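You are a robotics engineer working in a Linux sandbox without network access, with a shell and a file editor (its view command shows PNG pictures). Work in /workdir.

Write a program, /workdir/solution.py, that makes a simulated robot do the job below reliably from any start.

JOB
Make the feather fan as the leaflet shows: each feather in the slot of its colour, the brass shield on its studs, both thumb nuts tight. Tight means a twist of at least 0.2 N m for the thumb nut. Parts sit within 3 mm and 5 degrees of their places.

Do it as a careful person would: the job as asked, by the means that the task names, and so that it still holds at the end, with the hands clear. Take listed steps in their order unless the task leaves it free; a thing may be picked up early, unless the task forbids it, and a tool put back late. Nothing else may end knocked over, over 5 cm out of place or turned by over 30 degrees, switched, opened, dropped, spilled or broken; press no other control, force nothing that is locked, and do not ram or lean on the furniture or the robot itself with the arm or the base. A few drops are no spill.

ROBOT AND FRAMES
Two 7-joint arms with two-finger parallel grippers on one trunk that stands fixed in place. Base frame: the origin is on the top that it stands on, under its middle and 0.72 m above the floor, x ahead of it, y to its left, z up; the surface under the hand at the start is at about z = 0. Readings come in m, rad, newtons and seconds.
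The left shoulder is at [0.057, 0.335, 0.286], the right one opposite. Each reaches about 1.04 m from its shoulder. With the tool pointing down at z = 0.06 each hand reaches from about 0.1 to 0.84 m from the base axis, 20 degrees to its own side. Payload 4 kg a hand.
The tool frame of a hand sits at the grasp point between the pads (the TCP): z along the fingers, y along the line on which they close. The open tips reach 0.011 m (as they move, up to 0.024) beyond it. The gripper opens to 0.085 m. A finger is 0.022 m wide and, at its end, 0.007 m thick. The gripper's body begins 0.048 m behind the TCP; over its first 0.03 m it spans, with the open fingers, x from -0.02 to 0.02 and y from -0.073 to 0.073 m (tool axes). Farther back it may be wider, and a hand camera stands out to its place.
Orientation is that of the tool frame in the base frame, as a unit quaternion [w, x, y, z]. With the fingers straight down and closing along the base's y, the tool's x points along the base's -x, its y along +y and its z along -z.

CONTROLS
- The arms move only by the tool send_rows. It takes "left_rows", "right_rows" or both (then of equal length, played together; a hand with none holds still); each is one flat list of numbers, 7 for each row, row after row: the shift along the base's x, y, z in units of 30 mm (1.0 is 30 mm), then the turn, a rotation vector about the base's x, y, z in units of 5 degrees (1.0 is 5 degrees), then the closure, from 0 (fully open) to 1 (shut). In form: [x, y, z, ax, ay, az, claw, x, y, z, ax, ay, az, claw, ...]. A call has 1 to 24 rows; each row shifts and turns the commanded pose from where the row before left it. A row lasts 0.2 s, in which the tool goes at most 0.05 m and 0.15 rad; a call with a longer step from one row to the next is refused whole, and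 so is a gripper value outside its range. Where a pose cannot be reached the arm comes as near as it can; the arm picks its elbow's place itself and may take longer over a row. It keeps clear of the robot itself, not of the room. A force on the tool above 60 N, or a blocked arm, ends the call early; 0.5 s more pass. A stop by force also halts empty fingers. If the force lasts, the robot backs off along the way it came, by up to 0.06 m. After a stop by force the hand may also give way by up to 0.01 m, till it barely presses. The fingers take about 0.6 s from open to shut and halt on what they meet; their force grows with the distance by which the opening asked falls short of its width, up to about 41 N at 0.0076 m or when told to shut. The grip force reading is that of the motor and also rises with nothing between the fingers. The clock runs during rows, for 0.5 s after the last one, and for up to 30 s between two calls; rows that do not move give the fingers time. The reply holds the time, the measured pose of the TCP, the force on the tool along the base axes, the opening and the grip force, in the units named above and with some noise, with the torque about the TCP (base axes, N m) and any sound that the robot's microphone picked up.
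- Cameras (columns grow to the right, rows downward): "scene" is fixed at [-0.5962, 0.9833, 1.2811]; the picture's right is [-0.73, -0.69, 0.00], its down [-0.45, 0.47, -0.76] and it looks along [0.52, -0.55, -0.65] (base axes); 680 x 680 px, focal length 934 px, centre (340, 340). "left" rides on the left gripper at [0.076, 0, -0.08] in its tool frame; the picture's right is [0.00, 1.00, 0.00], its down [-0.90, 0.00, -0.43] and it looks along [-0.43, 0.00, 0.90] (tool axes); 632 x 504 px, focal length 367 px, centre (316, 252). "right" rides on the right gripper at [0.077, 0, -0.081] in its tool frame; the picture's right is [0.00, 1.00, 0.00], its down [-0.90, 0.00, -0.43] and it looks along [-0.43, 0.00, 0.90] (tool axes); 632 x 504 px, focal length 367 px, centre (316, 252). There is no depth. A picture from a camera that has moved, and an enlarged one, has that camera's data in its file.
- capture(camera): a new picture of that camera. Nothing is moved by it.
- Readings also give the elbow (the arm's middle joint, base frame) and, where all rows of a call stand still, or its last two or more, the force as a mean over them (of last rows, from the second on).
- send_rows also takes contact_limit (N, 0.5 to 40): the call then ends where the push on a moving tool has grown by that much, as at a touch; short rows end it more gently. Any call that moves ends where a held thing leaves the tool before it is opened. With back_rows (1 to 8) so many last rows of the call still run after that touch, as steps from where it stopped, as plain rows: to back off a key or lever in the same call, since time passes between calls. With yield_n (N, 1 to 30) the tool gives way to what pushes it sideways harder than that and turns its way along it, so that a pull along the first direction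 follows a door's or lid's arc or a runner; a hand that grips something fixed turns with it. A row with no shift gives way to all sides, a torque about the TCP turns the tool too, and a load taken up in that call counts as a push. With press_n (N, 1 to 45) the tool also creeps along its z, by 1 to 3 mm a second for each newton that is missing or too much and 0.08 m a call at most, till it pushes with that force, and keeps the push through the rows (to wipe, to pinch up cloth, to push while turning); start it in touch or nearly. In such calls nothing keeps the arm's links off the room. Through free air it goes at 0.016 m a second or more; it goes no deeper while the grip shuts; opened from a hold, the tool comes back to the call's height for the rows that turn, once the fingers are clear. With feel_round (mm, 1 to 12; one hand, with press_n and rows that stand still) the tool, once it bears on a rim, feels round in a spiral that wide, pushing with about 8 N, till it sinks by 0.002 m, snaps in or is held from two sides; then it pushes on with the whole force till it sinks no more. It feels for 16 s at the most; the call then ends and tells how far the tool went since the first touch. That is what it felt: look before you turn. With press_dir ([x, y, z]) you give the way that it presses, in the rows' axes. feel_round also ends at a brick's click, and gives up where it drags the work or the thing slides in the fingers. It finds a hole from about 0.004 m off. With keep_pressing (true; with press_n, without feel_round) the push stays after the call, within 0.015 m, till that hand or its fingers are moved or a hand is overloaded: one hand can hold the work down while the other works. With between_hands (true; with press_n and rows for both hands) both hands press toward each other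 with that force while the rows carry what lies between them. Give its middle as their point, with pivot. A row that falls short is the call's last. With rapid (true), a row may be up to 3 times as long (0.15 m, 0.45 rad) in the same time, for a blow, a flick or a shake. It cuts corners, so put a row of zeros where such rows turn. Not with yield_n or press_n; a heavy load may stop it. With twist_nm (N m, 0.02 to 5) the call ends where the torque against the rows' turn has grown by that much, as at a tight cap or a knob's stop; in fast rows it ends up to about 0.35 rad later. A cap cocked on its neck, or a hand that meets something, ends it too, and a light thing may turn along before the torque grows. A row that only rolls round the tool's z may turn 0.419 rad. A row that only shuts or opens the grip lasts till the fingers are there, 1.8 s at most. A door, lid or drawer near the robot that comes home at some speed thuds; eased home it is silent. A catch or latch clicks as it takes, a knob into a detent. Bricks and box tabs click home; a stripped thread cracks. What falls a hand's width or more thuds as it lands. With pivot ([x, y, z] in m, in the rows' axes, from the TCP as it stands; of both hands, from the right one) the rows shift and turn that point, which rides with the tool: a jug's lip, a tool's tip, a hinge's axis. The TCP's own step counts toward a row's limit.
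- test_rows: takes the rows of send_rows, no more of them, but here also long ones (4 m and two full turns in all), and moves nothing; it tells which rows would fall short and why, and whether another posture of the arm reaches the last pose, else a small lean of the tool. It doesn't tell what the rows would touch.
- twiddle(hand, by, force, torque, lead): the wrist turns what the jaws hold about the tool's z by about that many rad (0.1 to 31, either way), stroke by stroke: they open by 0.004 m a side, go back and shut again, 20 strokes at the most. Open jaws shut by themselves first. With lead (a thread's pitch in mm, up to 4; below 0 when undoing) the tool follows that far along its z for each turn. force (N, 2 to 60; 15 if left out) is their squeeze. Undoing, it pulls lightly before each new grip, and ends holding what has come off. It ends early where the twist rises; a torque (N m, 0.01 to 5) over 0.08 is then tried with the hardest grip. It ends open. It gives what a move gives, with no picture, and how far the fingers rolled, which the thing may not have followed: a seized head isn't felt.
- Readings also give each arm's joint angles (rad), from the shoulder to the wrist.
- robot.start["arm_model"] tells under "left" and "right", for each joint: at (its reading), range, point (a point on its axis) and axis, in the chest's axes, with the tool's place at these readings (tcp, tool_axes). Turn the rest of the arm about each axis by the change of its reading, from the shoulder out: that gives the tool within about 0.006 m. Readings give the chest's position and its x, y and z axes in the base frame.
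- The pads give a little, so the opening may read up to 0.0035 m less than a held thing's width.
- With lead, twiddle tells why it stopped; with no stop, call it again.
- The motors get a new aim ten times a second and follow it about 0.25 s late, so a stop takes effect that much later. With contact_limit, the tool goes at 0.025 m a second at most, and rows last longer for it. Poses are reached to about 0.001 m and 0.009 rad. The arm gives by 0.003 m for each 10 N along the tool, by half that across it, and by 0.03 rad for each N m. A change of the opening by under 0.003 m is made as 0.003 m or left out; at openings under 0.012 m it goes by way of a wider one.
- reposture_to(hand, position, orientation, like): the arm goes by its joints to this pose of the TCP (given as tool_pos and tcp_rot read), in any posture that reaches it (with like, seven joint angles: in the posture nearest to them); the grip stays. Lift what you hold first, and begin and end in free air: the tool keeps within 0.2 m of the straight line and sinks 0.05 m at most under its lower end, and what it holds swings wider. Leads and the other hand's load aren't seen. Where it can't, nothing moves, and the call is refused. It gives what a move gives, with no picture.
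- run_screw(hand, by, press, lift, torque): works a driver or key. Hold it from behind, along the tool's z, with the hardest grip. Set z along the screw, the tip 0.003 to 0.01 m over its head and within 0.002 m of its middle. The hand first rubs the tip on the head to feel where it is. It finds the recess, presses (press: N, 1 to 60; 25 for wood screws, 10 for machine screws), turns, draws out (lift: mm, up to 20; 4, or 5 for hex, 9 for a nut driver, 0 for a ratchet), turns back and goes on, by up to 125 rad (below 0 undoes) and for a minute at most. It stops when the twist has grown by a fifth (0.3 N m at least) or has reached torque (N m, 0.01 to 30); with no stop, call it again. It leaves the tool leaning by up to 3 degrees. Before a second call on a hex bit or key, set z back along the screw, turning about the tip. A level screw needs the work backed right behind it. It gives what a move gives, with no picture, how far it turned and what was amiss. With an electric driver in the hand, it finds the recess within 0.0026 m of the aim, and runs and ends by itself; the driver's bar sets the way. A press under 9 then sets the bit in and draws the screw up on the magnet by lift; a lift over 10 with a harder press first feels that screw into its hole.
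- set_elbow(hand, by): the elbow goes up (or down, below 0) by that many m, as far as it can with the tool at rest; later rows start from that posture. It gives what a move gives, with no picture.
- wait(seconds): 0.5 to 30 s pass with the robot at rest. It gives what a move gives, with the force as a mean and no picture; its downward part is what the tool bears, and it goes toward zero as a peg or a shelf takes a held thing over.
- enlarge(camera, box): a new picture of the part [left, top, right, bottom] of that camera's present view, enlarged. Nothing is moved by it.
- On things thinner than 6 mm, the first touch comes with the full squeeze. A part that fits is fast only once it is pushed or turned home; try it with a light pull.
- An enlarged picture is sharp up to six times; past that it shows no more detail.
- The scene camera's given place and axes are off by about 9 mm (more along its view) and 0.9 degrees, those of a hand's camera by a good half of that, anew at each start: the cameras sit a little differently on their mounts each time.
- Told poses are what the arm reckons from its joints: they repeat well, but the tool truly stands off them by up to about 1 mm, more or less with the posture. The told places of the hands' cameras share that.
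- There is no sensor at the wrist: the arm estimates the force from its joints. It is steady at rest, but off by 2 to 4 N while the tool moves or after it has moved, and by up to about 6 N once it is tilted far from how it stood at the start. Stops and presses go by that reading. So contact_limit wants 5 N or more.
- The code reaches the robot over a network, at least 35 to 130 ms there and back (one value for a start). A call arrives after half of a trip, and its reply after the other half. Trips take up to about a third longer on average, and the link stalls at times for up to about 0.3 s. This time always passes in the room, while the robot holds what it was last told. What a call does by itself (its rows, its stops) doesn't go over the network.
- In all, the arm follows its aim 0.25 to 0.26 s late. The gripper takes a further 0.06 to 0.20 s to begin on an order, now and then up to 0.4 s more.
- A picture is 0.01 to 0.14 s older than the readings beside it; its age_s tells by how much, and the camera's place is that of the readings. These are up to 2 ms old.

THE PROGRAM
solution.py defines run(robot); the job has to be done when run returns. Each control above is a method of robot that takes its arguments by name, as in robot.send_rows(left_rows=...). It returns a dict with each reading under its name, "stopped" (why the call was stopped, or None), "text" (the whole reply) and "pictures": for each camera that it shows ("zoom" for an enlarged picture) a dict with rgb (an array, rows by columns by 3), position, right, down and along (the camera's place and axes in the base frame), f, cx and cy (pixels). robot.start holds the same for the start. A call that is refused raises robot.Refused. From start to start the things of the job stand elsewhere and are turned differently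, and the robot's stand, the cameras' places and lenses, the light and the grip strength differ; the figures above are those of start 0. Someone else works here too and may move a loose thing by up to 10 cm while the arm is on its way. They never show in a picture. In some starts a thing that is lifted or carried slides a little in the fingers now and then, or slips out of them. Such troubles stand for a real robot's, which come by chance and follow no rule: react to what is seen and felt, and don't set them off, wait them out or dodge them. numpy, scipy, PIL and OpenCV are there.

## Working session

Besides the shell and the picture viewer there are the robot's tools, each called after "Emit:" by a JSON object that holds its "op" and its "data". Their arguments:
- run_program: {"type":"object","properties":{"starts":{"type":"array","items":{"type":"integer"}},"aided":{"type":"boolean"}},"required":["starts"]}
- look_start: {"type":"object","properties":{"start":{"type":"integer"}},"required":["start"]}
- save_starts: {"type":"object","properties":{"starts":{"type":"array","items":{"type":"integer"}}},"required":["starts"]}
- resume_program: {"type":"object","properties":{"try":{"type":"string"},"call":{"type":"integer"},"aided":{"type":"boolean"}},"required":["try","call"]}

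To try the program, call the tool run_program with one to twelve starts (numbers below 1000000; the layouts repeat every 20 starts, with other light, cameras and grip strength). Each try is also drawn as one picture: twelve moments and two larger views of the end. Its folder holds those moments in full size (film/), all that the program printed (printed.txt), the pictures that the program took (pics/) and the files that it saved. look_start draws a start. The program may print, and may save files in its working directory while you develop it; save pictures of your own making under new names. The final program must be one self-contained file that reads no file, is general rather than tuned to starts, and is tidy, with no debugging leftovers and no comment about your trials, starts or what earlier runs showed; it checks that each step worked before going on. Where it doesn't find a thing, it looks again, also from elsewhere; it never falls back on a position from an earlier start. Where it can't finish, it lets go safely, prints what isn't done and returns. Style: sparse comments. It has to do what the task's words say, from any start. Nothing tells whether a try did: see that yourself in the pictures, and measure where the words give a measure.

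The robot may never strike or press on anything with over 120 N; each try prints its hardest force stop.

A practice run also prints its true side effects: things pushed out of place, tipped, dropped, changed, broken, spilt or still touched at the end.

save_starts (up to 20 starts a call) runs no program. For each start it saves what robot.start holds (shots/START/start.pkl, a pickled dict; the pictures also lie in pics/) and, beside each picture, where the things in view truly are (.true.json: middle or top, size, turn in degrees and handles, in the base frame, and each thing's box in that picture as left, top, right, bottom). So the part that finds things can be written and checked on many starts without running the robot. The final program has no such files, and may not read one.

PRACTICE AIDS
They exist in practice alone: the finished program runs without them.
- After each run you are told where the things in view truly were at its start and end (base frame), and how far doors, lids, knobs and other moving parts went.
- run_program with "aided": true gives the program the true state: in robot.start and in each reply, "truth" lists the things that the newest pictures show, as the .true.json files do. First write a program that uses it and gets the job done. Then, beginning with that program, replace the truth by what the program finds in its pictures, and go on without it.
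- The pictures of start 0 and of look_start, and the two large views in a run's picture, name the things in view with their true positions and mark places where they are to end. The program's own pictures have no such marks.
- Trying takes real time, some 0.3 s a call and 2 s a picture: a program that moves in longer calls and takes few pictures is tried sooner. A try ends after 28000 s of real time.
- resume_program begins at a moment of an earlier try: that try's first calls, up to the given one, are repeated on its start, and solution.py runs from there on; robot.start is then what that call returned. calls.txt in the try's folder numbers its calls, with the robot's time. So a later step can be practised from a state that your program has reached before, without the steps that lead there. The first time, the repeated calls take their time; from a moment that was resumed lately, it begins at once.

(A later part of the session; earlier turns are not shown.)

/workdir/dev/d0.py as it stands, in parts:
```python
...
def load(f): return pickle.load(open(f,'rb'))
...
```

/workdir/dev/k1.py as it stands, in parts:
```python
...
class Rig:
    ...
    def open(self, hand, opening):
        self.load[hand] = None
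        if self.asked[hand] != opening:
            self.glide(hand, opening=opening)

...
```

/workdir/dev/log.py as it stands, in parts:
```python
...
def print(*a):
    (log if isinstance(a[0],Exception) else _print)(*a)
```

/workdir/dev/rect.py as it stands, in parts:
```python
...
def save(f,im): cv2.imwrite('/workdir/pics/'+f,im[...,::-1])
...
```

```bash
cd /workdir/dev; sed -n 290,445p j1.py
```

```text
            first_miss = first_miss or TANG - .001 - height()
            rig.move(hand, (TANG + .005 - height()) * seat[:3, 2])
            if entered:
                gripped = self.sight_tang(hand, colour, gripped, (-.001, -.006))
        raise Mishap(f'the {colour} feather does not go in')

    def rock(self, hand, seat):
        """Frees a jammed tang by leaning to and fro about the slot's mouth under a light push."""
        tool, mouth = self.rig.pose(hand), shift(*seat[:3, 3])
        leans = [mouth @ turn(tool[:3, 1], angle) @ inv(mouth) @ tool for angle in (3.5, -3.5, 2, 0)]
        self.rig.glide(hand, *leans, step=.0007, press_n=9, press_dir=(-seat[:3, 2]).tolist())

    def sight_tang(self, hand, colour, gripped, slides=(.002, .007)):
        """Finds how the feather sits between the fingers; it may have slid and turned since it sat as gripped."""
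        tool, look = self.rig.pose(hand), TANG_FACES + 2 * [COLLAR[colour]]
        picture = self.cameras.take(hand, apply(self.held(hand), -.003 * Z), .075, masks=2)
        fit = lambda pose, spread=(1.2, 1, 1.2, 1.5, 2.5, 1.5): align([picture], look, pose, spread, tool @ PADS)
        slips = [fit(tool @ PADS @ turn(Y, lean) @ inv(PADS) @ gripped @ shift(z=-slide), (2, 1, 2, 2, 4, 2))
                 for lean, slide in product((-7, 0, 7, 14), slides)]
        (steady, seen), (slipped, better) = fit(tool @ gripped), fit(best_of(slips)[0])
        self.rig.load[hand].pose = inv(tool) @ (slipped if better > seen + .13 else steady)
        return self.rig.load[hand].pose

    def sight_socket(self, hand, colour, socket):
        picture = self.look(hand, socket.pose[:3, 3], .11)
        picture.hide(FEATHERS[colour].look, self.held(hand))
        if socket.colour:
            starts = self.foot, align([picture], DOTS, self.foot, (3, 3, 1, 0, 0, 0))[0]
            foot, seen = best_of(align([picture], ARCH_MARKS, T, (1, 1, .6, 0, 0, 0)) for T in starts)
            seat = foot @ inv(self.foot) @ socket.pose
        else:
            seat, seen = align([picture], HOLE_MARKS, find_hole([picture], socket.pose), (.6, .6, .5, 0, 0, 0))
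        if seen < .15:
            raise Mishap('the slot is not where it was')
        return seat

    def recover(self, colour):
        """Finds a feather that is in none of the known places and brings it nearer to its slot, if it can."""
        tried = []
        for pictures, area in self.searches():
            fit = lambda T: align(pictures, FEATHERS[colour].look, T, (3, 3, 3, 3, 3, 12), T @ shift(z=.03))
            empty = [s for s in self.holes + self.slots if not s.holds]
            for score, T in find_standing(pictures, area, colour) if len(self.holes) < len(self.slots) else ():
                if score > .6 and all(norm(T[:3, 3] - hole.pose[:3, 3]) > .03 for hole in self.holes):
                    empty.append(Socket(frame(self.holes[0].pose[:3, :3], T[:3, 3])))
            leads = [fit(T) for score, T in find_in_sockets(pictures, empty, colour) if score > .4]
            for hidden in ([], FOOT_BULK):
                found = find_feather([picture.hide(hidden, self.foot) for picture in pictures], area, colour)
                fits = [fit(T) for score, T in found if score > .5 and T[0, 3] < self.far() - .02]
                leads += sorted(fits, key=lambda fit: -fit[1])[:2]
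            for pose, seen in sorted(leads, key=lambda fit: -fit[1]):
                middle = apply(pose, .05 * Z)
                if seen > .15 and all(norm(middle - other) > .03 for other in tried):
                    tried.append(middle)
                    if (pose := self.examine(colour, pose, empty)) is not None:
                        return self.adopt(colour, pose, empty) or self.redraw(colour, pose) or self.pick_up(colour, pose)
        raise Mishap(f'a {colour} feather is not to be found')

    def close_views(self, point, size):
        places = [(point, *view, .32) for view in ((0, -22), (-60, 5), (60, 5), (0, 10), (-120, 0), (120, 0))]
        return list(islice(self.views(HANDS[int(point[1] < 0)], places, size), 3))

    def examine(self, colour, pose, sockets):
        """The feather's pose from close by, or None if what was seen is no such feather."""
        middle = apply(pose, .05 * Z)
        pictures = self.close_views(middle, .3)
        if len(pictures) < 2:
            return None
        found = find_feather(pictures, around(middle, .1), colour)[:4] + find_in_sockets(pictures, sockets, colour)
        starts = [T @ turn(Z, roll) for T in [pose] + [T for _, T in found] for roll in range(0, 180, 30)]
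        pose, seen = pin_down(pictures, feather_probes(colour), FEATHERS[colour].look, starts, (3, 3, 3, 3, 3, 6))
        # Marble and paper can pass for a white feather.
        sure = seen + rate(pictures, feather_probes(colour), [pose])[0] / 4 > (.6 if colour == 'white' else .43)
        return pose @ turn(Z, 180 * (pose[0, 0] < 0)) if sure else None

    def adopt(self, colour, pose, sockets):
        """Takes note of a feather that stands well in a socket where it may be."""
        for socket in sockets:
            off = inv(socket.feather_pose()) @ pose
            if socket.colour in (None, colour) and off.diagonal().min() > .97 and norm(off[:3, 3]) < .006:
                if off[2, 3] < (.0007 if socket.colour else .003):
                    socket.holds = colour
                    self.holes += [socket] * (socket not in self.holes + self.slots)
                    return True
        return False

    def open_sockets(self, colour):
        sockets = self.holes + [s for s in [self.bound_for] if s and s.colour == colour]
        return [socket for socket in sockets if not socket.holds]

    def redraw(self, colour, pose):
        """Takes a feather that stands askew like one that stands in a socket."""
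        if pose[2, 2] < .5:
            return False
        stray = Socket(pose, colour, holds=colour)
        planner, filled = Planner(self.rig, self.fixed(), self.parked), {s: s.holds for s in self.standing() + [stray]}
        ways = [(*planner.best_grasp(stray, target, filled), target) for target in self.open_sockets(colour)]
        _, way, target = min(ways, key=lambda way: way[0] - bool(way[2].colour), default=(0, None, None))
        if way:
            self.slots.append(stray)
            try:
                self.transfer(stray, target, way[0], feather_grasp(*way[1]))
            finally:
                self.slots.pop()
        return bool(way)

    def pinches(self, pose, sockets, world, floor):
        """Ways to take a lying feather, with their merits; only one held by the middle of its collar can go in a socket."""
        for along, width, tilts in PINCHES:
            ways = []
            for tilt, heading, hand in product(tilts, range(0, 360, 15), HANDS):
                grasp = shift(z=along) @ low_grasp(heading, tilt)
                grade = (pose @ grasp)[2, 2] < -.3 and self.grade(hand, approach(pose @ grasp), width + .006, world, floor)
                if grade > .1:
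                    ways.append((.3 * grade, hand, grasp, width, None, np.eye(4)))
                    for socket, flip in product(sockets if tilt <= 45 and not along else (), (np.eye(4), turn(Z, 180))):
                        both = min(grade, self.grade(hand, feather_path(socket.pose, flip @ grasp), RELEASE_OPENING, world))
                        if both > .1:
                            ways.append((both + .3 * grade - .2 * bool(socket.colour), hand, grasp, width, socket, flip))
                        if both == grade:
                            break
            yield from ways
            if any(way[0] > .18 for way in ways):
                return

    def pick_up(self, colour, pose):
        """Takes a lying feather to an empty socket or, if no grasp serves for both, to a better place to lie."""
        rig, world = self.rig, self.world()
        floor = BOARD if apply(pose, .015 * Z)[2] > BOARD + .002 else 0
        ways = list(self.pinches(pose, self.open_sockets(colour) if abs(pose[2, 1]) < .4 else [], world, floor))
        if not ways:
            return self.push(pose, world, floor)
        _, hand, grasp, width, socket, flip = max(ways, key=lambda way: way[0] + .05 * rig.random.random())
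        self.go(hand, approach(pose @ grasp), GRASP_OPENING)
        picture = self.look(hand, apply(pose, .02 * Z), .12)
        pose, _ = align([picture], FEATHERS[colour].look, pose, (1.5, 1.5, 1.5, 1, 1, 2), pose @ shift(z=.03))
        off, near, home = approach(pose @ grasp)
        rig.glide(hand, near, step=.01, opening=width + .0075)
        if not rig.glide(hand, home, step=.002, contact_limit=5):
            rig.move(hand, .001 * Z)
        rig.seize(hand, FEATHERS[colour]._replace(width=width), pose @ inv(flip), flip @ grasp)
        rig.move(hand, .07 * Z)
        if socket:
            self.deliver(hand, colour, socket, flip @ grasp)
        else:
            rig.load[hand].shelved = True
            self.let_go()
        return True

    def push(self, pose, world, floor):
        """Slides a feather's collar into the open with the shut fingertips, if they can come down behind it."""
        rig, stem, ways = self.rig, placed(pose, STEM), []
        room = lambda part, move: ball_gap([part[:, :3] + move + .01 * Z], part[:, 3], world)[0]
        for heading, length, aside in product(range(0, 360, 15), (.02, .035, .05, .07), (-.007, 0, .007)):
            plough = shift(*apply(pose, .015 * Z)) @ turn(Z, heading) @ shift(y=aside)
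            move = length * plough[:3, 0]
```

```bash
cd /workdir/dev; cat k1.py
```

```text
"""Builds the feather fan: the long row, the short row, the shield, the two thumb nuts."""
from collections import Counter, namedtuple
from functools import cache
from heapq import heappop, heappush
from itertools import combinations_with_replacement, count, islice, product

import cv2
import numpy as np
from scipy.ndimage import gaussian_filter1d
from scipy.optimize import least_squares
from scipy.sparse.csgraph import shortest_path
from scipy.spatial import ConvexHull
from scipy.spatial.distance import cdist
from scipy.spatial.transform import Rotation as Rot

HANDS = ('left', 'right')
OTHER = {'left': 'right', 'right': 'left'}
SIDE = {'left': 1, 'right': -1}
X, Y, Z = np.eye(3)
inv = np.linalg.inv
norm = np.linalg.norm


class Mishap(Exception):
    """A step did not work."""


# ---- geometry

def unit(v):
    return v / norm(v, axis=-1, keepdims=True)


def frame(R=np.eye(3), p=(0, 0, 0)):
    T = np.eye(4)
    T[:3, :3], T[:3, 3] = R, p
    return T


def shift(x=0., y=0., z=0.):
    return frame(p=(x, y, z))


def turn(axis, deg):
    return frame(Rot.from_rotvec(np.radians(deg) * axis).as_matrix())


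def nudge(v):
    return frame(Rot.from_rotvec(v[3:6]).as_matrix(), v[:3])


def apply(T, points):
    return np.asarray(points) @ T[:3, :3].T + T[:3, 3]


def level(T, height):
    return shift(*T[:2, 3], height) @ turn(Z, np.degrees(np.arctan2(T[1, 0], T[0, 0])))


def pointing(heading, tilt):
    """Tool leaning by tilt from the vertical, its fingers toward heading, its camera underneath."""
    return turn(Z, heading) @ turn(Y, 180 - tilt)


def balls(points, radius):
    points = np.reshape(points, (-1, 3))
    return np.c_[points, np.broadcast_to(radius, len(points))]


def rod(a, b, radius, n):
    return balls(np.linspace(a, b, n), radius)


def slab(xs, ys, top, radius):
    axes = [np.linspace(a + radius, b - radius, int((b - a) / radius / 1.4) + 1) for a, b in (xs, ys)]
    return balls(np.stack(np.meshgrid(*axes, top - radius), -1), radius)


def placed(T, shape):
    return np.c_[apply(T, shape[:, :3]), shape[:, 3]]


def ball_gap(centres, radii, shape):
    """Least distance, up to 5 cm, between each set of balls and a shape."""
    gaps, radii = [], np.reshape(radii, (-1, 1))
    for points in centres:
        low, high = (points - radii).min(0) - .05, (points + radii).max(0) + .05
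        near = shape[((shape[:, :3] + shape[:, 3:] > low) & (shape[:, :3] - shape[:, 3:] < high)).all(1)]
        gaps.append((cdist(points, near[:, :3]) - near[:, 3] - radii).min(initial=.05))
    return np.array(gaps)


# ---- the robot's body

MAST = np.vstack([rod((0, 0, .03), (0, 0, .09), .055, 2), rod((-.07, 0, .1), (.09, 0, .1), .035, 6),
                  rod((0, 0, .09), (-.144, 0, .715), .028, 20), rod((-.144, 0, .715), (-.14, 0, .87), .035, 5),
                  rod((-.14, 0, .87), (0, 0, .83), .07, 4)])
LINK_RADII = np.repeat([.05, .052, .048, .045], [6, 12, 10, 4])
HAND_BALLS = np.array([[0, 0, -.02, .07], [.02, 0, -.08, .09], [.02, 0, -.14, .09]])
CAMERA = frame(np.c_[Y, unit(np.array([-.9, 0, -.43])), unit(np.array([-.43, 0, .9]))], (.076, 0, -.08))


def fingertip(opening):
    return np.sqrt(.0575 ** 2 - (opening / 2 - .0055) ** 2) - .033


def hand_boxes(opening):
    h, tip = opening / 2, fingertip(opening)
    finger = [(.011, h, h + .0065, tip - .006, tip),
              (.011, h, h + .013, tip - .0375, tip - .006),
              (.0135, h, h + .022, tip - .046, tip - .0375),
              (.0195, max(0, h - .012), h + .032, tip - .064, tip - .046),
              (.0195, 0, max(.052, h + .031), tip - .078, tip - .064),
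              (.0195, 0, max(.063, h + .028), -.095, tip - .078)]
    boxes = [(-x, x, *sorted((s * a, s * b)), c, d) for x, a, b, c, d in finger for s in (-1, 1)]
    boxes += [(-.0375, .0375, -.0425, .0425, -.15, -.075), (-.055, -.03, -.02, .02, -.125, -.083),
              (.03, .1, -.047, .047, -.125, -.078), (-.045, .085, -.05, .05, -.185, -.125)]
    return np.reshape(boxes, (-1, 3, 2))


def hand_gap(T, opening, shape, floor):
    """Least distance between the hand, at each of the poses T, and a set of balls."""
    boxes = hand_boxes(opening)
    middle, half = boxes.mean(2), np.diff(boxes)[..., 0] / 2
    T = np.reshape(T, (-1, 4, 4))
    local = (shape[:, :3] - T[:, None, :3, 3]) @ T[:, :3, :3]
    i, j = np.nonzero((np.abs(local - [.02, 0, -.08]) - shape[:, 3:] < [.11, .105, .135]).all(2))
    d = np.abs(local[i, j, None] - middle) - half
    d = norm(np.maximum(d, 0), axis=2) + np.minimum(d.max(2), 0)
    gap = (T[:, 2, :3] @ middle.T - np.abs(T[:, 2, :3]) @ half.T).min(1) + T[:, 2, 3] - floor
    np.minimum.at(gap, i, d.min(1) - shape[j, 3])
    return np.minimum(gap, .03)


class Arm:
    """Kinematics of one arm, for many postures at once."""

    def __init__(self, start, hand):
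        model, chest = start['arm_model'][hand], np.array(start['chest position'])
        self.at, self.axis = np.array(model['at']), unit(np.array(model['axis']))
        self.low, self.high = np.array(model['range']).T
        self.point = np.array(model['point']) + chest
        self.tool = frame(Rot.from_matrix(np.array(model['tool_axes']).T).as_matrix(), model['tcp'] + chest)
        self.cross = np.array([np.cross(np.eye(3), a) for a in self.axis])
        self.seeds = np.random.default_rng(0).uniform(self.low, self.high, (96, 7)) * [1, .5, 1, 1, 1, .8, 1]

    def forward(self, q):
        d = (np.atleast_2d(q) - self.at)[..., None, None]
        turns = np.eye(3) + np.sin(d) * self.cross + (1 - np.cos(d)) * (self.cross @ self.cross)
        T = np.tile(np.eye(4), (len(d), 1, 1))
        points, axes = np.empty((2, len(d), 7, 3))
        R, t = T[:, :3, :3], T[:, :3, 3]
        for i in range(7):
            points[:, i], axes[:, i] = R @ self.point[i] + t, R @ self.axis[i]
            R = R @ turns[:, i]
            t = points[:, i] - R @ self.point[i]
        T[:, :3, :3], T[:, :3, 3] = R, t
        T = T @ self.tool
        return T, points, np.concatenate([np.cross(axes, T[:, None, :3, 3] - points), .3 * axes], 2)

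    def inverse(self, goal, q, steps=20):
        q = np.array(np.atleast_2d(q), float)
        for _ in range(steps):
            T, _, J = self.forward(q)
            spin = Rot.from_matrix(goal[..., :3, :3] @ T[:, :3, :3].transpose(0, 2, 1)).as_rotvec()
            error = np.c_[goal[..., :3, 3] - T[:, :3, 3], .3 * spin]
            good = norm(error, axis=1) < 1e-4
            if good.all():
                break
            dq = (J @ np.linalg.solve(J.transpose(0, 2, 1) @ J + 1e-4 * np.eye(6), error[..., None]))[..., 0]
            q += dq * np.minimum(1, .6 / (np.abs(dq).max(1, keepdims=True) + 1e-9))
        return q, good

    def ease(self, q):
        """1 where every joint is far enough from its stops for the arm to follow rows calmly."""
        slack = np.minimum(q - self.low, self.high - q)
        return (slack / [.4, .4, .4, .12, .4, .3, .4]).min(-1)

    def agility(self, q):
        return np.linalg.svd(self.forward(q)[2], compute_uv=False)[:, -1] / .06

    def links(self, q):
        T, points, _ = self.forward(q)
        shoulder, elbow, wrist = points[:, 1], points[:, 3], points[:, 5]
        flange = T[:, :3, 3] - .19 * T[:, :3, 2]
        spans = [(shoulder * [1, 1, 0], shoulder, 6), (shoulder, elbow, 12), (elbow, wrist, 10), (wrist, flange, 4)]
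        return T, np.concatenate([np.linspace(a, b, n + 1, axis=1)[:, 1:] for a, b, n in spans], 1)


class Load:
    """What a hand holds, with its pose in the tool frame."""

    def __init__(self, part, pose, width):
        self.part, self.shape, self.pose, self.width, self.shelved = part, part.shape, pose, width, False


class Rig:
    """Both arms, with what they hold."""

    def __init__(self, robot):
        self.robot, self.state = robot, robot.start
        self.arms = {h: Arm(robot.start, h) for h in HANDS}
        self.asked = {h: self.opening(h) for h in HANDS}
        self.load = dict.fromkeys(HANDS)
        self.aim, self.setbacks = None, []
        self.random = np.random.default_rng(0)

    def joints(self, hand):
        return np.array(self.state[hand + '_joint angles'])

    def pose(self, hand):
        w, x, y, z = self.state[hand + '_tcp_rot']
        return frame(Rot.from_quat([x, y, z, w]).as_matrix(), self.state[hand + '_tool_pos'])

    def opening(self, hand):
        return self.state[hand + '_opening']

    def body(self, hand, q):
        T, links = self.arms[hand].links(q)
        return np.vstack([balls(links[0], LINK_RADII), [[*links[0, 5], .065]], placed(T[0], HAND_BALLS)])

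    def link_gap(self, links, world):
        """links: for each posture, one or more sets of the balls that make up the arm."""
        links = links[..., 8:, :].reshape(len(links), -1, 3)
        radii = np.resize(LINK_RADII[8:], links.shape[1])
        room = np.minimum(links - [-.35, -.9, 0], [.9, .9, 1.4] - links).min(2) - radii
        return np.minimum(ball_gap(links, radii, world), room.min(1)) - .01

    def postures(self, hand, path, world):
        """Postures at the first pose of a path, for each a grade (1 if it follows the path with ease) and where its
        links pass. A path that has gone wrong more than once grades lower, so that another one gets its turn."""
        arm, none = self.arms[hand], (np.zeros((0, 7)), np.zeros(0), None)
        spans = [norm(apply(T, [0, 0, -.31]) - arm.point[1]) for T in path]
        if min(spans) < .245 or max(spans) > .73:
            return none
        q, good = arm.inverse(path[0], np.vstack([arm.seeds, self.joints(hand)]))
        q = (q + np.pi) % (2 * np.pi) - np.pi
        q = first = q[good & (arm.ease(q) > .1)]
        if not len(q):
            return none
        grade, links = np.ones(len(q)), []
        for T in path:
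            q, good = arm.inverse(T, q, 8)
            grade = np.min([grade, good, arm.ease(q), arm.agility(q)], 0)
            links.append(arm.links(q)[1])
        links = np.stack(links, 1)
        grade = np.minimum(grade, self.link_gap(links, world) / .015)
        failures = sum(h == hand and norm((T - path[0]) * [1, 1, 1, 8]) < .16 for h, T in self.setbacks)
        return first[grade > 0], grade[grade > 0] * .6 ** max(0, failures - 1), links[grade > 0]

    def route(self, hand, goal, world):
        """Postures that lead to the goal on straight lines of the joints."""
        arm, start, load = self.arms[hand], self.joints(hand), self.load[hand]
        near = np.vstack([world, self.body(hand, start)[:6]])

        def gaps(q):
            T, links = arm.links(q)
            gap = np.minimum(hand_gap(T, self.opening(hand), near, BOARD), self.link_gap(links, world))
            if load:
                held = apply(load.pose, load.shape[:, :3]) @ T[:, :3, :3].transpose(0, 2, 1) + T[:, None, :3, 3]
                gap = np.min([gap, ball_gap(held, load.shape[:, 3], near), held[..., 2].min(1) - BOARD], 0)
            return gap, T[:, :3, 3]

        end_gaps, ends = gaps([start, goal])

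        def free(q):
            gap, p = gaps(q)
            need = (end_gaps - .003 + .1 * norm(p[:, None] - ends, axis=2)).min(1)
            return gap > np.minimum(need, load.part.berth if load else .022), p

        def passable(a, b, stray):
            for n in (7, int(np.abs(b - a) @ [.7, .7, .5, .5, .35, .35, .1] / .02) + 3):
                ok, p = free(np.linspace(a, b, n))
                line = np.linspace(p[0], p[-1], n)
                if not ok.all() or norm(p - line, axis=1).max() > stray or p[:, 2].min() < line[:, 2].min() - .04:
                    return False
            return True

        if passable(start, goal, .05 if load else .15):
            return [goal]
        for spread, stray in ((.1, .04), (.25, .05), (.5, .08), (.9, .15)):
            t = np.clip(self.random.uniform(-.1, 1.1, (200, 1)), 0, 1)
            via = start + t * (goal - start) + self.random.normal(0, spread, (200, 7)) * self.random.random((200, 1))
            T = arm.forward(via)[0]
            T[:, :3, 3] = ends[0] + t * (ends[1] - ends[0]) + self.random.normal(0, stray / 2, (200, 3))
            T[:, 2, 3] += self.random.uniform(0, .2, 200)
            via = arm.inverse(T, via, 5)[0]
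            nodes = np.vstack([start, goal, via[(arm.ease(via) > .1) & (arm.agility(via) > .4) & free(via)[0]]])
            p = arm.forward(nodes)[0][:, :3, 3]
            cost = np.abs(nodes[:, None] - nodes).max(2) + 4 * norm(p[:, None] - p, axis=2) + .3
            tested = set()
            for _ in range(150):
                before = shortest_path(cost, indices=0, return_predecessors=True)[1]
                if before[1] < 0:
                    break
                way = [1]
                while way[0]:
                    way.insert(0, before[way[0]])
                for edge in zip(way, way[1:]):
                    if edge not in tested and not passable(*nodes[list(edge)], stray if load else .15):
                        cost[edge] = cost[edge[::-1]] = 0
                        break
                    tested.add(edge)
                else:
                    return nodes[way[1:]]
        return None

    def take_up(self, hand, goals, world):
        """Brings the arm into the first of the postures to which it finds a way."""
        world = np.vstack([world, self.body(OTHER[hand], self.joints(OTHER[hand]))])
        routes = (self.route(hand, goal, world) for goal in goals)
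        return any(route is not None and all(self.reposture(hand, via) for via in route) for route in routes)

    def travel(self, hand, path, world, then=None):
        """Brings the tool to the first pose of a path, in a posture that suits it and the path that comes next."""
        beside = np.vstack([world, self.body(OTHER[hand], self.joints(OTHER[hand]))])
        self.aim = hand, path[0]
        q, grade, _ = self.postures(hand, path, beside)
        if len(q):
            merit = 3 * grade + 2 * self.arms[hand].forward(q)[1][:, 3, 2] - .1 * np.abs(q[:, [0, 2]]).sum(1)
            merit -= (.6 if self.load[hand] else .25) * np.abs(q - self.joints(hand)).max(1)
            later, grade, _ = self.postures(hand, then, beside) if then else ((), (), ())
            if len(later):
                merit += (3 * grade - .6 * np.abs(q[:, None] - later).max(2)).max(1)
            q = q[np.argsort(-merit)[:5]]
        if not self.take_up(hand, q, world):
            raise Mishap(f'the {hand} arm finds no way to {np.round(path[0][:3, 3], 2)}')

    def reposture(self, hand, q, splits=2):
        T = self.arms[hand].forward(q)[0][0]
        x, y, z, w = Rot.from_matrix(T[:3, :3]).as_quat().tolist()
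        try:
            self.take_in(self.robot.reposture_to(hand=hand, position=T[:3, 3].tolist(), orientation=[w, x, y, z],
                                                 like=q.tolist()))
        except self.robot.Refused:
            return splits > 0 and all(self.reposture(hand, via, splits - 1) for via in ((self.joints(hand) + q) / 2, q))
        return norm(self.pose(hand)[:3, 3] - T[:3, 3]) < .01

    def take_in(self, reply):
        self.state = reply
        for hand, load in self.load.items():
            if load and abs(self.opening(hand) - load.width) > .0018:
                load.width = self.opening(hand)
                raise Mishap(f'the {load.part.name} slipped in the {hand} hand')

    def send(self, hand, rows, **options):
        claw = np.clip(1 - self.asked[hand] / .085, 0, 1)
        for i in range(0, len(rows), 24):
            flat = [float(v) for row in rows[i:i + 24] for v in (*row, claw)]
            self.take_in(self.robot.send_rows(**{hand + '_rows': flat}, **options))
            if self.state['stopped']:
                return False
        return True

    def glide(self, hand, *poses, step=.015, opening=None, **options):
        """Sets the opening, then goes on straight lines through the poses; False if the move was stopped."""
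        rows, here = [], self.pose(hand)
        if opening is not None:
            self.asked[hand], rows = opening, [np.zeros(6)]
        for T in poses:
            move, spin = T[:3, 3] - here[:3, 3], Rot.from_matrix(T[:3, :3] @ here[:3, :3].T).as_rotvec()
            n = int(max(norm(move) / step, norm(spin) / .145)) + 1
            rows += [np.r_[move / .03, spin / np.radians(5)] / n] * n
            here = T
        return self.send(hand, rows, **options)

    def open(self, hand, opening):
        self.load[hand] = None
        if self.asked[hand] != opening:
            self.glide(hand, opening=opening)

    def seize(self, hand, part, pose, grasp):
        if norm((pose @ grasp - self.pose(hand))[:3, 3]) > .005:
            raise Mishap(f'the {hand} hand does not get to the {part.name}')
        self.glide(hand, opening=0)
        if abs(self.opening(hand) - part.width) > .002:
            raise Mishap(f'the {hand} hand missed the {part.name}')
        self.load[hand] = Load(part, inv(self.pose(hand)) @ pose, self.opening(hand))

    def move(self, hand, by, step=.008, **options):
        return self.glide(hand, shift(*by) @ self.pose(hand), step=step, **options)
```

```bash
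cd /workdir; ls; ls -d */026* 2>/dev/null | head -20; cat dev/lg.py; cat dev/log.py; cat dev/modes.py; cat dev/e24.py
```

```text
dev
pics
runs
shots
solution.py
start0
runs/026_start79
runs/026_start80
runs/026_start81
runs/026_start82
runs/026_start83
runs/026_start84
runs/026_start85
runs/026_start86
runs/026_start87
runs/026_start88
runs/026_start89
runs/026_start90
import sys,re
run,a,b=sys.argv[1],float(sys.argv[2]),float(sys.argv[3]); skip=sys.argv[4] if len(sys.argv)>4 else 'xxxx'
for l in open('/workdir/runs/%s/log.txt'%run):
    l=re.sub(' +',' ',l.strip()).replace("{'contact_limit': ",'L').replace('} stopped in','').replace('true-est ','').replace('[ ','[')
    try: t=float(l.split()[0])
    except: t=a
    if a<=t<=b and not re.search(skip,l): print(l[:170])


# ======== dev only
import pickle, time, sys, os, traceback
np.set_printoptions(precision=1, suppress=True, linewidth=220)
LOG=open('log.txt','w',buffering=1); T0=time.time(); DEV=dict(n=0,truth=[],job=None,calls=0)
def clock(): return DEV['job'].rig.state['clock'] if DEV['job'] else 0
import builtins
def log(*a): builtins.print('%6.1f'%clock(),*a,file=LOG)
def vec(T): return np.r_[T[:3,3]*1000,np.degrees(Rot.from_matrix(T[:3,:3]).as_rotvec())]
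def callers():
    f=sys._getframe(2); out=[]
    while f and len(out)<2:
        if not f.f_code.co_name.startswith(('<','w_')): out.append(f.f_code.co_name)
        f=f.f_back
    return '<'.join(out)
_align=align
def align(pictures,solids,pose,spread,pivot=None,trust=.3):
    out,seen=_align(pictures,solids,pose,spread,pivot,trust); who=callers(); DEV['n']+=1
    P=pose if pivot is None else pivot
    if who.startswith('sight_tang') and spread[0]==2 or who.startswith('pin_down'): DEV['n']-=1; return out,seen
    log('   align %d'%DEV['n'],who,'%.2f'%seen,vec(inv(P)@out@inv(pose)@P))
    keep(pictures,solids,pose,spread,pivot,out,seen,who); return out,seen
def keep(pictures,solids,pose,spread,pivot,out,seen,who):
    ps=[dict(jpg=cv2.imencode('.jpg',np.uint8(np.clip(p.rgb*220,0,255)),[1,96])[1],clear=cv2.imencode('.png',p.clear)[1],pose=p.pose,told=p.told,f=p.f,centre=p.centre,hand=p.hand) for p in pictures]
    pickle.dump(dict(ps=ps,solids=[(s.points,s.paint,s.facing) for s in solids],pose=pose,spread=spread,pivot=pivot,out=out,seen=seen,who=who,truth=DEV['truth']),open('a%04d.pkl'%DEV['n'],'wb'))
_pin=pin_down
def pin_down(pictures,probes,solids,starts,spread):
    out,seen=_pin(pictures,probes,solids,starts,spread); DEV['n']+=1; who=callers(); log('   align %d'%DEV['n'],who,'%.2f'%seen,vec(out)); keep(pictures,solids,starts[0],spread,None,out,seen,who); return out,seen
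_search=search
def search(pictures,probes,poses,spread,n):
    r=_search(pictures,probes,poses,spread,n); callers().startswith('pin_down') or log('   search',callers(),probes[0][1],[('%.2f'%s,*vec(T)[:3].round().astype(int).tolist()) for s,T in r]); return r
_share=share
def share(pictures,points,paint):
    r=_share(pictures,points,paint)
    if np.ndim(r)==0: log('   share %.2f'%r,paint)
    return r
class Spy:
    def __init__(s,r): s.r=r; s.start=r.start; s.Refused=r.Refused
    def __getattr__(s,name):
        def w_call(**k):
            DEV['calls']+=1
            try: r=getattr(s.r,name)(**k)
            except s.r.Refused as e:
                log('   REFUSED',name,e,np.round(k.get('like',0),2).tolist(),DEV['job'].rig.joints(k['hand']).round(2).tolist() if 'hand' in k else ''); raise
            if r.get('pictures') and r.get('truth'): DEV['truth']=r['truth']
            if r.get('stopped'):
                h=k.get('hand') or ('left' if 'left_rows' in k else 'right')
                log('   stop',{a:b for a,b in k.items() if a in('contact_limit','twist_nm','feel_round')},r['stopped'][:18 if 'contact_limit' in k else 90],'F',r[h+'_force'],'o',r[h+'_opening'])
            return r
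        return w_call
def wrap(cls,name,before=None,after=None):
    f=getattr(cls,name)
    def w_f(self,*a,**k):
        if before: before(self,*a,**k)
        try: r=f(self,*a,**k)
        except Mishap as e:
            if not getattr(e,'told',0): e.told=1; log('MISHAP',name,e,[self.rig.opening(h) for h in HANDS] if hasattr(self,'rig') else '')
            raise
        if after: after(self,r,*a,**k)
        return r
    setattr(cls,name,w_f)
def where(s): return s.angle if s.colour else (s.pose[:2,3]*1000).round().tolist()
def off_truth(colour,T):
    c=apply(T,[0,0,(LENGTH[colour]-TANG)/2]); ts=[t for t in DEV['truth'] if t['name']==colour+' feather']
    if not ts: return 'unseen'
    t=min(ts,key=lambda t:norm(t['centre']-c)); return 'true-est %s yaw %s tilt %s'%(T[:3,:3].T@(t['centre']-c)*1000,t.get('yaw'),t.get('tilt'))
def gr(G): z=G[:3,2]; return int(round(np.degrees(np.arctan2(z[1],z[0])))),int(round(np.degrees(np.arccos(-z[2]))))
wrap(Job,'transfer',lambda j,s,t,h,g:log('##',s.holds,where(s),'->',where(t),h,gr(g),'call',DEV['calls'],'real %d'%(time.time()-T0)))
wrap(Job,'sight_socket',None,lambda j,r,h,c,s:log('   held',off_truth(c,j.held(h)),'o',j.rig.opening(h)))
wrap(Job,'insert',None,lambda j,r,h,c,s:log('   IN u=%.1f'%((inv(r)@j.held(h))[2,3]*1000)))
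wrap(Job,'deliver',None,lambda j,r,h,c,s,g:log('   DONE',off_truth(c,s.pose)))
wrap(Job,'survey',None,lambda j,r:log('SURVEY foot',vec(j.foot),[vec(j.cameras.mount[h]) for h in HANDS],[(s.holds,*where(s)) for s in j.holes],vec(j.holes[0].pose),{k:[vec(T) for T in v] for k,v in j.loose.items()}))
wrap(Job,'examine',None,lambda j,r,c,p,s:log('   examined',None if r is None else (vec(r),off_truth(c,r))))
wrap(Rig,'seize',None,lambda g,r,h,c,p,G:log('   seized',h,gr(inv(g.load[h].pose)),g.opening(h),g.state[h+'_grasp_force']))
wrap(Job,'fetch',None,lambda j,r,k,*a:log('   fetched',k.name,r[0],gr(r[1]),j.rig.opening(r[0])))
wrap(Job,'sight_nut',None,lambda j,r,h,a:log('   nut gap %.1f'%(r*1000),[(t['centre'],t.get('yaw'),t.get('tilt')) for t in DEV['truth'] if 'nut' in t['name'] and norm(t['centre'][:2]-a[:2,3])<.03]))
wrap(Job,'feel_round',None,lambda j,r,h:log('   felt',vec(j.held(h))))
wrap(Job,'rock',lambda j,h,s:log('   rock from %.1f'%((inv(s)@j.held(h))[2,3]*1000)),lambda j,r,h,s:log('   rocked to %.1f'%((inv(s)@j.held(h))[2,3]*1000),j.rig.state[h+'_force']))
for nm in 'recover pick_up push redraw let_go set_down follow_foot follow_board shelve fit_shield start_nut tighten fill'.split():
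    wrap(Job,nm,lambda j,*a,nm=nm:log('#',nm,'call',DEV['calls'],'real %d'%(time.time()-T0)))
wrap(Job,'adopt',None,lambda j,r,*a:log('   adopt',r))
wrap(Job,'release',None,lambda j,r,h,*a:log('   released',j.rig.asked[h]))
for nm in 'draw sight_racked sight_seated go'.split(): wrap(Job,nm)
_route=Rig.route
def w_route(self,hand,goal,world):
    r=_route(self,hand,goal,world)
    if self.load[hand] or r is None:
        qs=None if r is None else np.vstack([self.joints(hand),r])
        if r is None: log('   route',hand,None); return r
        P=np.vstack([self.arms[hand].forward(np.linspace(a,b,12))[0][:,:3,3] for a,b in zip(qs,qs[1:])])
        log('   route',hand,len(r),'%.2f m'%norm(np.diff(P,axis=0),axis=1).sum(),'%.1f rad'%np.abs(np.diff(qs,axis=0)).max(1).sum(),'x %.2f-%.2f z<%.2f'%(P[:,0].min(),P[:,0].max(),P[:,2].max()),'q6 %.1f %.1f'%(qs[0,5],qs[-1,5]))
    return r
Rig.route=w_route
_init=Job.__init__
def w_init(self,robot): _init(self,robot); DEV['job']=self
Job.__init__=w_init
_run=run
def final(robot):
    j=DEV['job']; truth={}
    for cam in ('scene',)+HANDS:
        for t in robot.capture(camera=cam).get('truth') or []: truth[t['name'],tuple(t['centre'])]=t
    DEV['truth']=list(truth.values())
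    for s in j.slots: log('END',s.angle,s.colour,off_truth(s.colour,s.pose))
    log('END',[(t['name'],t['centre'],t.get('yaw'),t.get('tilt')) for t in truth.values() if 'feather' not in t['name'] or 'leaflet' in t['name']])
def run(robot):
    log(os.getcwd()); robot=Spy(robot)
    try: (globals().get('experiment') or _run)(robot); final(robot)
    except Exception: log(traceback.format_exc()); print(traceback.format_exc()[-400:])
    log('real %d'%(time.time()-T0))
_print=print
def print(*a):
    (log if isinstance(a[0],Exception) else _print)(*a)
LIMIT=2200; MODES={**dict.fromkeys(range(79,87),'lane'),**dict.fromkeys(range(87,91),'brass')}
RNG=np.random.default_rng(START); DROP=dict(p=0,at=None,last=False,left=99)
_travel=Rig.travel; _rep=Rig.reposture; _route2=Rig.route
def d_route(self,hand,goal,world):
    r=_route2(self,hand,goal,world); who='deliver' if any(f.name=='deliver' for f in traceback.extract_stack()) else ''
    if r is not None and self.load[hand] and DROP['left']>0 and self.load[hand].width>.01 and not DROP.get('calm') and RNG.random()<DROP['p']:
        qs=np.vstack([self.joints(hand),r]); Q=np.vstack([np.linspace(a,b,20)[1:] for a,b in zip(qs,qs[1:])]); P=self.arms[hand].forward(Q)[0][:,:3,3]
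        s=np.r_[0,np.cumsum(norm(np.diff(P,axis=0),axis=1))]; k=int(np.searchsorted(s,RNG.uniform(-.1,1.1)*s[-1]).clip(0,len(s)-1))
        if MODE=='lane':
            ks=np.nonzero((np.abs(P[:,1])>.2)&(P[:,0]>.27)&(P[:,0]<.41))[0]
            if not len(ks) or who!='deliver': return r
            k=int(RNG.choice(ks))
        DROP['left']-=1; DROP['at']=Q[k]; return list(r[:k//19])+[Q[k]]
    return r
def d_rep(self,hand,q,splits=2):
    ok=_rep(self,hand,q,splits)
    if DROP['at'] is not None and q is not None and np.allclose(q,DROP['at']):
        DROP['at']=None; DROP['calm']=True; log('@@ FORCED DROP at',vec(self.pose(hand)@self.load[hand].pose))
        self.robot.send_rows(**{hand+'_rows':[0,0,0,0,0,0,.5]}); r=self.robot.send_rows(**{hand+'_rows':[0,0,0,0,0,0,.5]*4+[0,0,0,0,0,0,1]})
        self.take_in(r)
    return ok
Rig.route=d_route; Rig.reposture=d_rep
def calm(*a): DROP['calm']=False
wrap(Job,'transfer',calm); wrap(Job,'fetch',None,calm)
def odd(j,r):
    truth={}
    for cam in ('scene',)+HANDS:
        for t in j.rig.robot.capture(camera=cam).get('truth') or []: truth[t['name'],tuple(t['centre'])]=t
    known=[apply(s.feather_pose(),[0,0,(LENGTH[s.holds]-TANG)/2]) for s in j.standing()]
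    log('   ODD',[(t['name'],t['centre'],t.get('yaw'),t.get('tilt')) for t in truth.values() if ('feather' in t['name'] and 'leaf' not in t['name'] and min([norm(k-t['centre']) for k in known]+[1])>.012) or (MODE=='brass' and t['name'] in('brass shield','thumb nut')) or ('marble' in t['name'] and norm(np.array(t['centre'][:2])-[.31,.085])>.002)])
wrap(Job,'follow_foot',None,odd)
MODE=MODES.get(START,'natural')
class TooLong(BaseException): pass
_take=Rig.take_in
def d_take(self,reply):
    if reply['clock']>LIMIT: raise TooLong()
    _take(self,reply)
Rig.take_in=d_take
def experiment(robot):
  try:
    if MODE=='natural': return _run(robot)
    job=Job(robot); ok=job.persist(job.survey)
    if MODE in('feathers','lane'):
        DROP.update(p=.3 if MODE=='feathers' else .45); ok=ok and job.persist(job.fill,job.rows[0]) and job.persist(job.fill,job.rows[1])
    else:
        for slot in job.slots: slot.holds=slot.colour
        for step,p in (((job.fit_shield,),.45),((job.start_nut,0),1),((job.start_nut,1),1)):
            DROP.update(p=p,left=2); ok=ok and job.persist(*step)
    job.persist(job.withdraw); print(MODE,'ok',ok)
  except TooLong: print(MODE,'too long')
```

```bash
cd /workdir/runs/026_start79; ls | grep -v '^a0' | head; grep -nE '^ *4(3[3-9]|4[0-6])' calls.txt | cut -c1-420; ls film
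```

```text
calls.txt
film
film.png
log.txt
pics
printed.txt
solution.py
433:433 1178.2 s reposture_to
434:434 1180.1 s reposture_to
435:435 1181.8 s reposture_to
436:436 1184.8 s send_rows
437:437 1186.7 s send_rows
438:438 1187.6 s send_rows
439:439 1188.9 s send_rows
440:440 1191.1 s send_rows
441:441 1195.3 s reposture_to
442:442 1201.5 s reposture_to
443:443 1203.0 s send_rows
444:444 1203.2 s capture
445:445 1205.8 s reposture_to
446:446 1205.9 s capture
00_0s.png
01_71s.png
02_145s.png
03_234s.png
04_363s.png
05_579s.png
06_824s.png
07_1102s.png
08_1393s.png
09_1667s.png
10_1920s.png
11_2205s.png
```

```bash
cd /workdir/runs/026_start79; sed -n 420,440p calls.txt | cut -c1-300; ls pics | tail -400 | grep png | awk 'NR%1==0' | grep -E '^4[2-5]'; cat printed.txt | head -20; grep -n "1178.2" log.txt | cut -c1-400
```

```text
420 1125.3 s capture
421 1128.4 s reposture_to
422 1128.5 s capture
423 1137.3 s reposture_to
424 1137.5 s enlarge
425 1142.5 s reposture_to
426 1148.1 s reposture_to
427 1148.2 s enlarge
428 1152.3 s reposture_to
429 1157.7 s reposture_to
430 1160.3 s reposture_to
431 1160.4 s enlarge
432 1173.2 s send_rows
433 1178.2 s reposture_to
434 1180.1 s reposture_to
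435 1181.8 s reposture_to
436 1184.8 s send_rows
437 1186.7 s send_rows
438 1187.6 s send_rows
439 1188.9 s send_rows
440 1191.1 s send_rows
423_zoom.png
425_zoom.png
426_zoom.png
431_zoom.png
432_zoom.png
439_zoom.png
444_zoom.png
lane too long
390:1178.2    stop {} stopped (left hand): the force on the tool passed its limit at 105 N (the readings are fro F [0.5, 0.0, -0.9] o 0.0
```

```bash
cd /workdir/runs/026_start79; ls pics | tail -60 | tr '\n' ' '; cat pics/432_zoom.json | head -c 900; echo; cat pics/431_zoom.json | head -c 900; echo; python /workdir/dev/lg.py 026_start79 1185 1420 'search|align' | head -40; cat /workdir/dev/c54.py
```

```text
678_right.json 678_right.png 681_left.json 681_left.png 683_left.json 683_left.png 685_left.json 685_left.png 687_zoom.json 687_zoom.png 689_zoom.json 689_zoom.png 691_zoom.json 691_zoom.png 694_right.json 694_right.png 699_right.json 699_right.png 703_right.json 703_right.png 706_left.json 706_left.png 709_left.json 709_left.png 711_left.json 711_left.png 715_zoom.json 715_zoom.png 717_zoom.json 717_zoom.png 719_zoom.json 719_zoom.png 721_zoom.json 721_zoom.png 722_scene.json 722_scene.png 723_left.json 723_left.png 724_right.json 724_right.png 727_left.json 727_left.png 729_left.json 729_left.png 731_left.json 731_left.png 733_zoom.json 733_zoom.png 735_zoom.json 735_zoom.png 737_zoom.json 737_zoom.png 740_right.json 740_right.png 744_scene.json 744_scene.png 745_left.json 745_left.png 746_right.json 746_right.png {"position": [0.5115, -0.2699, 0.1024], "right": [-0.0243, -0.9996, -0.0167], "down": [-0.4129, -0.0052, 0.9108], "along": [-0.9105, 0.029, -0.4126], "f": 765.6, "cx": 308.7, "cy": 338.6, "age_s": 0.038}
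{"position": [0.5115, -0.27, 0.1024], "right": [-0.0243, -0.9996, -0.0167], "down": [-0.4127, -0.0052, 0.9109], "along": [-0.9106, 0.0291, -0.4124], "f": 1039.3, "cx": 311.8, "cy": 201.0, "age_s": 0.021}
1187.6 stop L9 row 3 ( F [0.4, 3.3, 1.1] o 0.0
1191.1 # recover call 444 real 2113
1214.9 route left None
1243.6 examined None
1341.3 examined None
1378.4 examined None
1403.8 MISHAP recover a yellow feather is not to be found [0.0852, 0.0852]
1403.8 a yellow feather is not to be found
1403.8 # let_go call 496 real 2419
1403.8 # follow_foot call 496 real 2419
exec(open('d0.py').read())
import re
def ex_at(run,t):
    for l in open('/workdir/runs/%s/log.txt'%run):
        m=re.match(r' *([\d.]+) +align (\d+) examine',l)
        if m and abs(float(m[1])-t)<.2: return recs(run,int(m[2]))[0]
if __name__=='__main__':
    rs=[ex_at(*a) for a in (('025_start74',1604.9),('025_start75',730.0),('025_start75',1541.6),('025_start76',607.8),('025_start76',1071.6),('025_start78',952.0),('025_start77',1203.5),('025_start77',1243.3),('025_start77',1264.4))]
    for r in rs: print(r['f'][-22:],'%.2f'%r['seen'],vec(r['out']).round(1).tolist()); r['ps']=r['ps'][:1]
    show(rs,3,.7,1.2)
```

View /workdir/runs/026_start79/film/07_1102s.png

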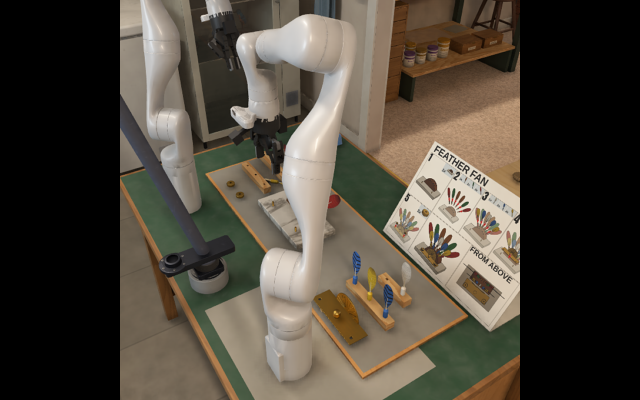

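```bash
cd /workdir/runs/026_start79; ls pics | grep png | wc -l; grep -cE 'capture|enlarge' calls.txt; wc -l calls.txt; python - <<'E'
import re,glob,os,json
calls=[l.split() for l in open('calls.txt')]
pc=[c for c in calls if c[-1] in('capture','enlarge')]
ps=sorted(glob.glob('pics/*.png'))
print(len(pc),len(ps), ps[:5])
for c,p in list(zip(pc[::-1],ps[::-1]))[::-1]:
    if 1090<float(c[1])<1260: print(c,p,json.load(open(p[:-3]+'json'))['position'])
E
python /workdir/dev/lg.py 026_start79 1403 1430 'align' | head
```

```text
223
220
687 calls.txt
220 223 ['pics/000_left.png', 'pics/000_right.png', 'pics/000_scene.png', 'pics/005_right.png', 'pics/008_right.png']
['410', '1102.1', 's', 'enlarge'] pics/460_zoom.png [0.155, 0.0846, 0.3265]
['411', '1102.5', 's', 'capture'] pics/461_scene.png [-0.2378, -0.9203, 0.9776]
['412', '1102.6', 's', 'capture'] pics/462_left.png [0.3398, 0.6236, 0.3815]
['413', '1102.8', 's', 'capture'] pics/463_right.png [0.155, 0.0846, 0.3265]
['418', '1123.1', 's', 'capture'] pics/468_left.png [0.3049, 0.243, 0.3616]
['420', '1125.3', 's', 'capture'] pics/470_left.png [0.3044, 0.4032, 0.3613]
['422', '1128.5', 's', 'capture'] pics/472_left.png [0.1628, 0.3232, 0.3452]
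['424', '1137.5', 's', 'enlarge'] pics/474_zoom.png [0.3474, 0.254, 0.3361]
['427', '1148.2', 's', 'enlarge'] pics/477_zoom.png [0.2852, 0.3955, 0.2922]
['431', '1160.4', 's', 'enlarge'] pics/481_zoom.png [0.2854, 0.1122, 0.2923]
['444', '1203.2', 's', 'capture'] pics/495_left.png [0.3196, 0.2116, 0.3614]
['446', '1205.9', 's', 'capture'] pics/497_left.png [0.3196, 0.3721, 0.3617]
['448', '1209.0', 's', 'capture'] pics/499_left.png [0.1771, 0.2921, 0.3448]
['450', '1215.0', 's', 'enlarge'] pics/501_zoom.png [0.3072, 0.2869, 0.3809]
['452', '1233.0', 's', 'enlarge'] pics/503_zoom.png [0.2458, 0.4282, 0.3368]
['454', '1243.7', 's', 'enlarge'] pics/506_zoom.png [0.2458, 0.1458, 0.3368]
1403.8 search find_in_sockets<recover yellow [('0.31', 321, 320, 41)]
1403.8 search find_feather<recover yellow [('0.58', 325, 313, 19), ('0.51', 329, 293, 8), ('0.49', 333, 304, 14), ('0.45', 334, 309, 12), ('0.41', 330, 276, 36), ('0.38',
1403.8 search find_feather<recover yellow [('0.59', 325, 313, 19), ('0.51', 329, 293, 8), ('0.48', 332, 313, 7), ('0.45', 334, 303, 17), ('0.41', 330, 276, 36), ('0.38', 
1403.8 MISHAP recover a yellow feather is not to be found [0.0852, 0.0852]
1403.8 a yellow feather is not to be found
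1403.8 # let_go call 496 real 2419
1403.8 # follow_foot call 496 real 2419
1425.7 search find_foot<sight_dots green []
1428.3 search find_foot<sight_dots green [('0.12', 428, 184, -2)]
```

```bash
cd /workdir/runs/026_start79; python - <<'E'
from PIL import Image
fs=['pics/472_left.png','pics/481_zoom.png','pics/495_left.png','pics/499_left.png']
W=Image.new('RGB',(1264,1008))
for i,f in enumerate(fs):
    W.paste(Image.open(f).convert('RGB').resize((632,504)),((i%2)*632,(i//2)*504))
W.save('/workdir/pics/m.png')
E
```

```text
(no output)
```

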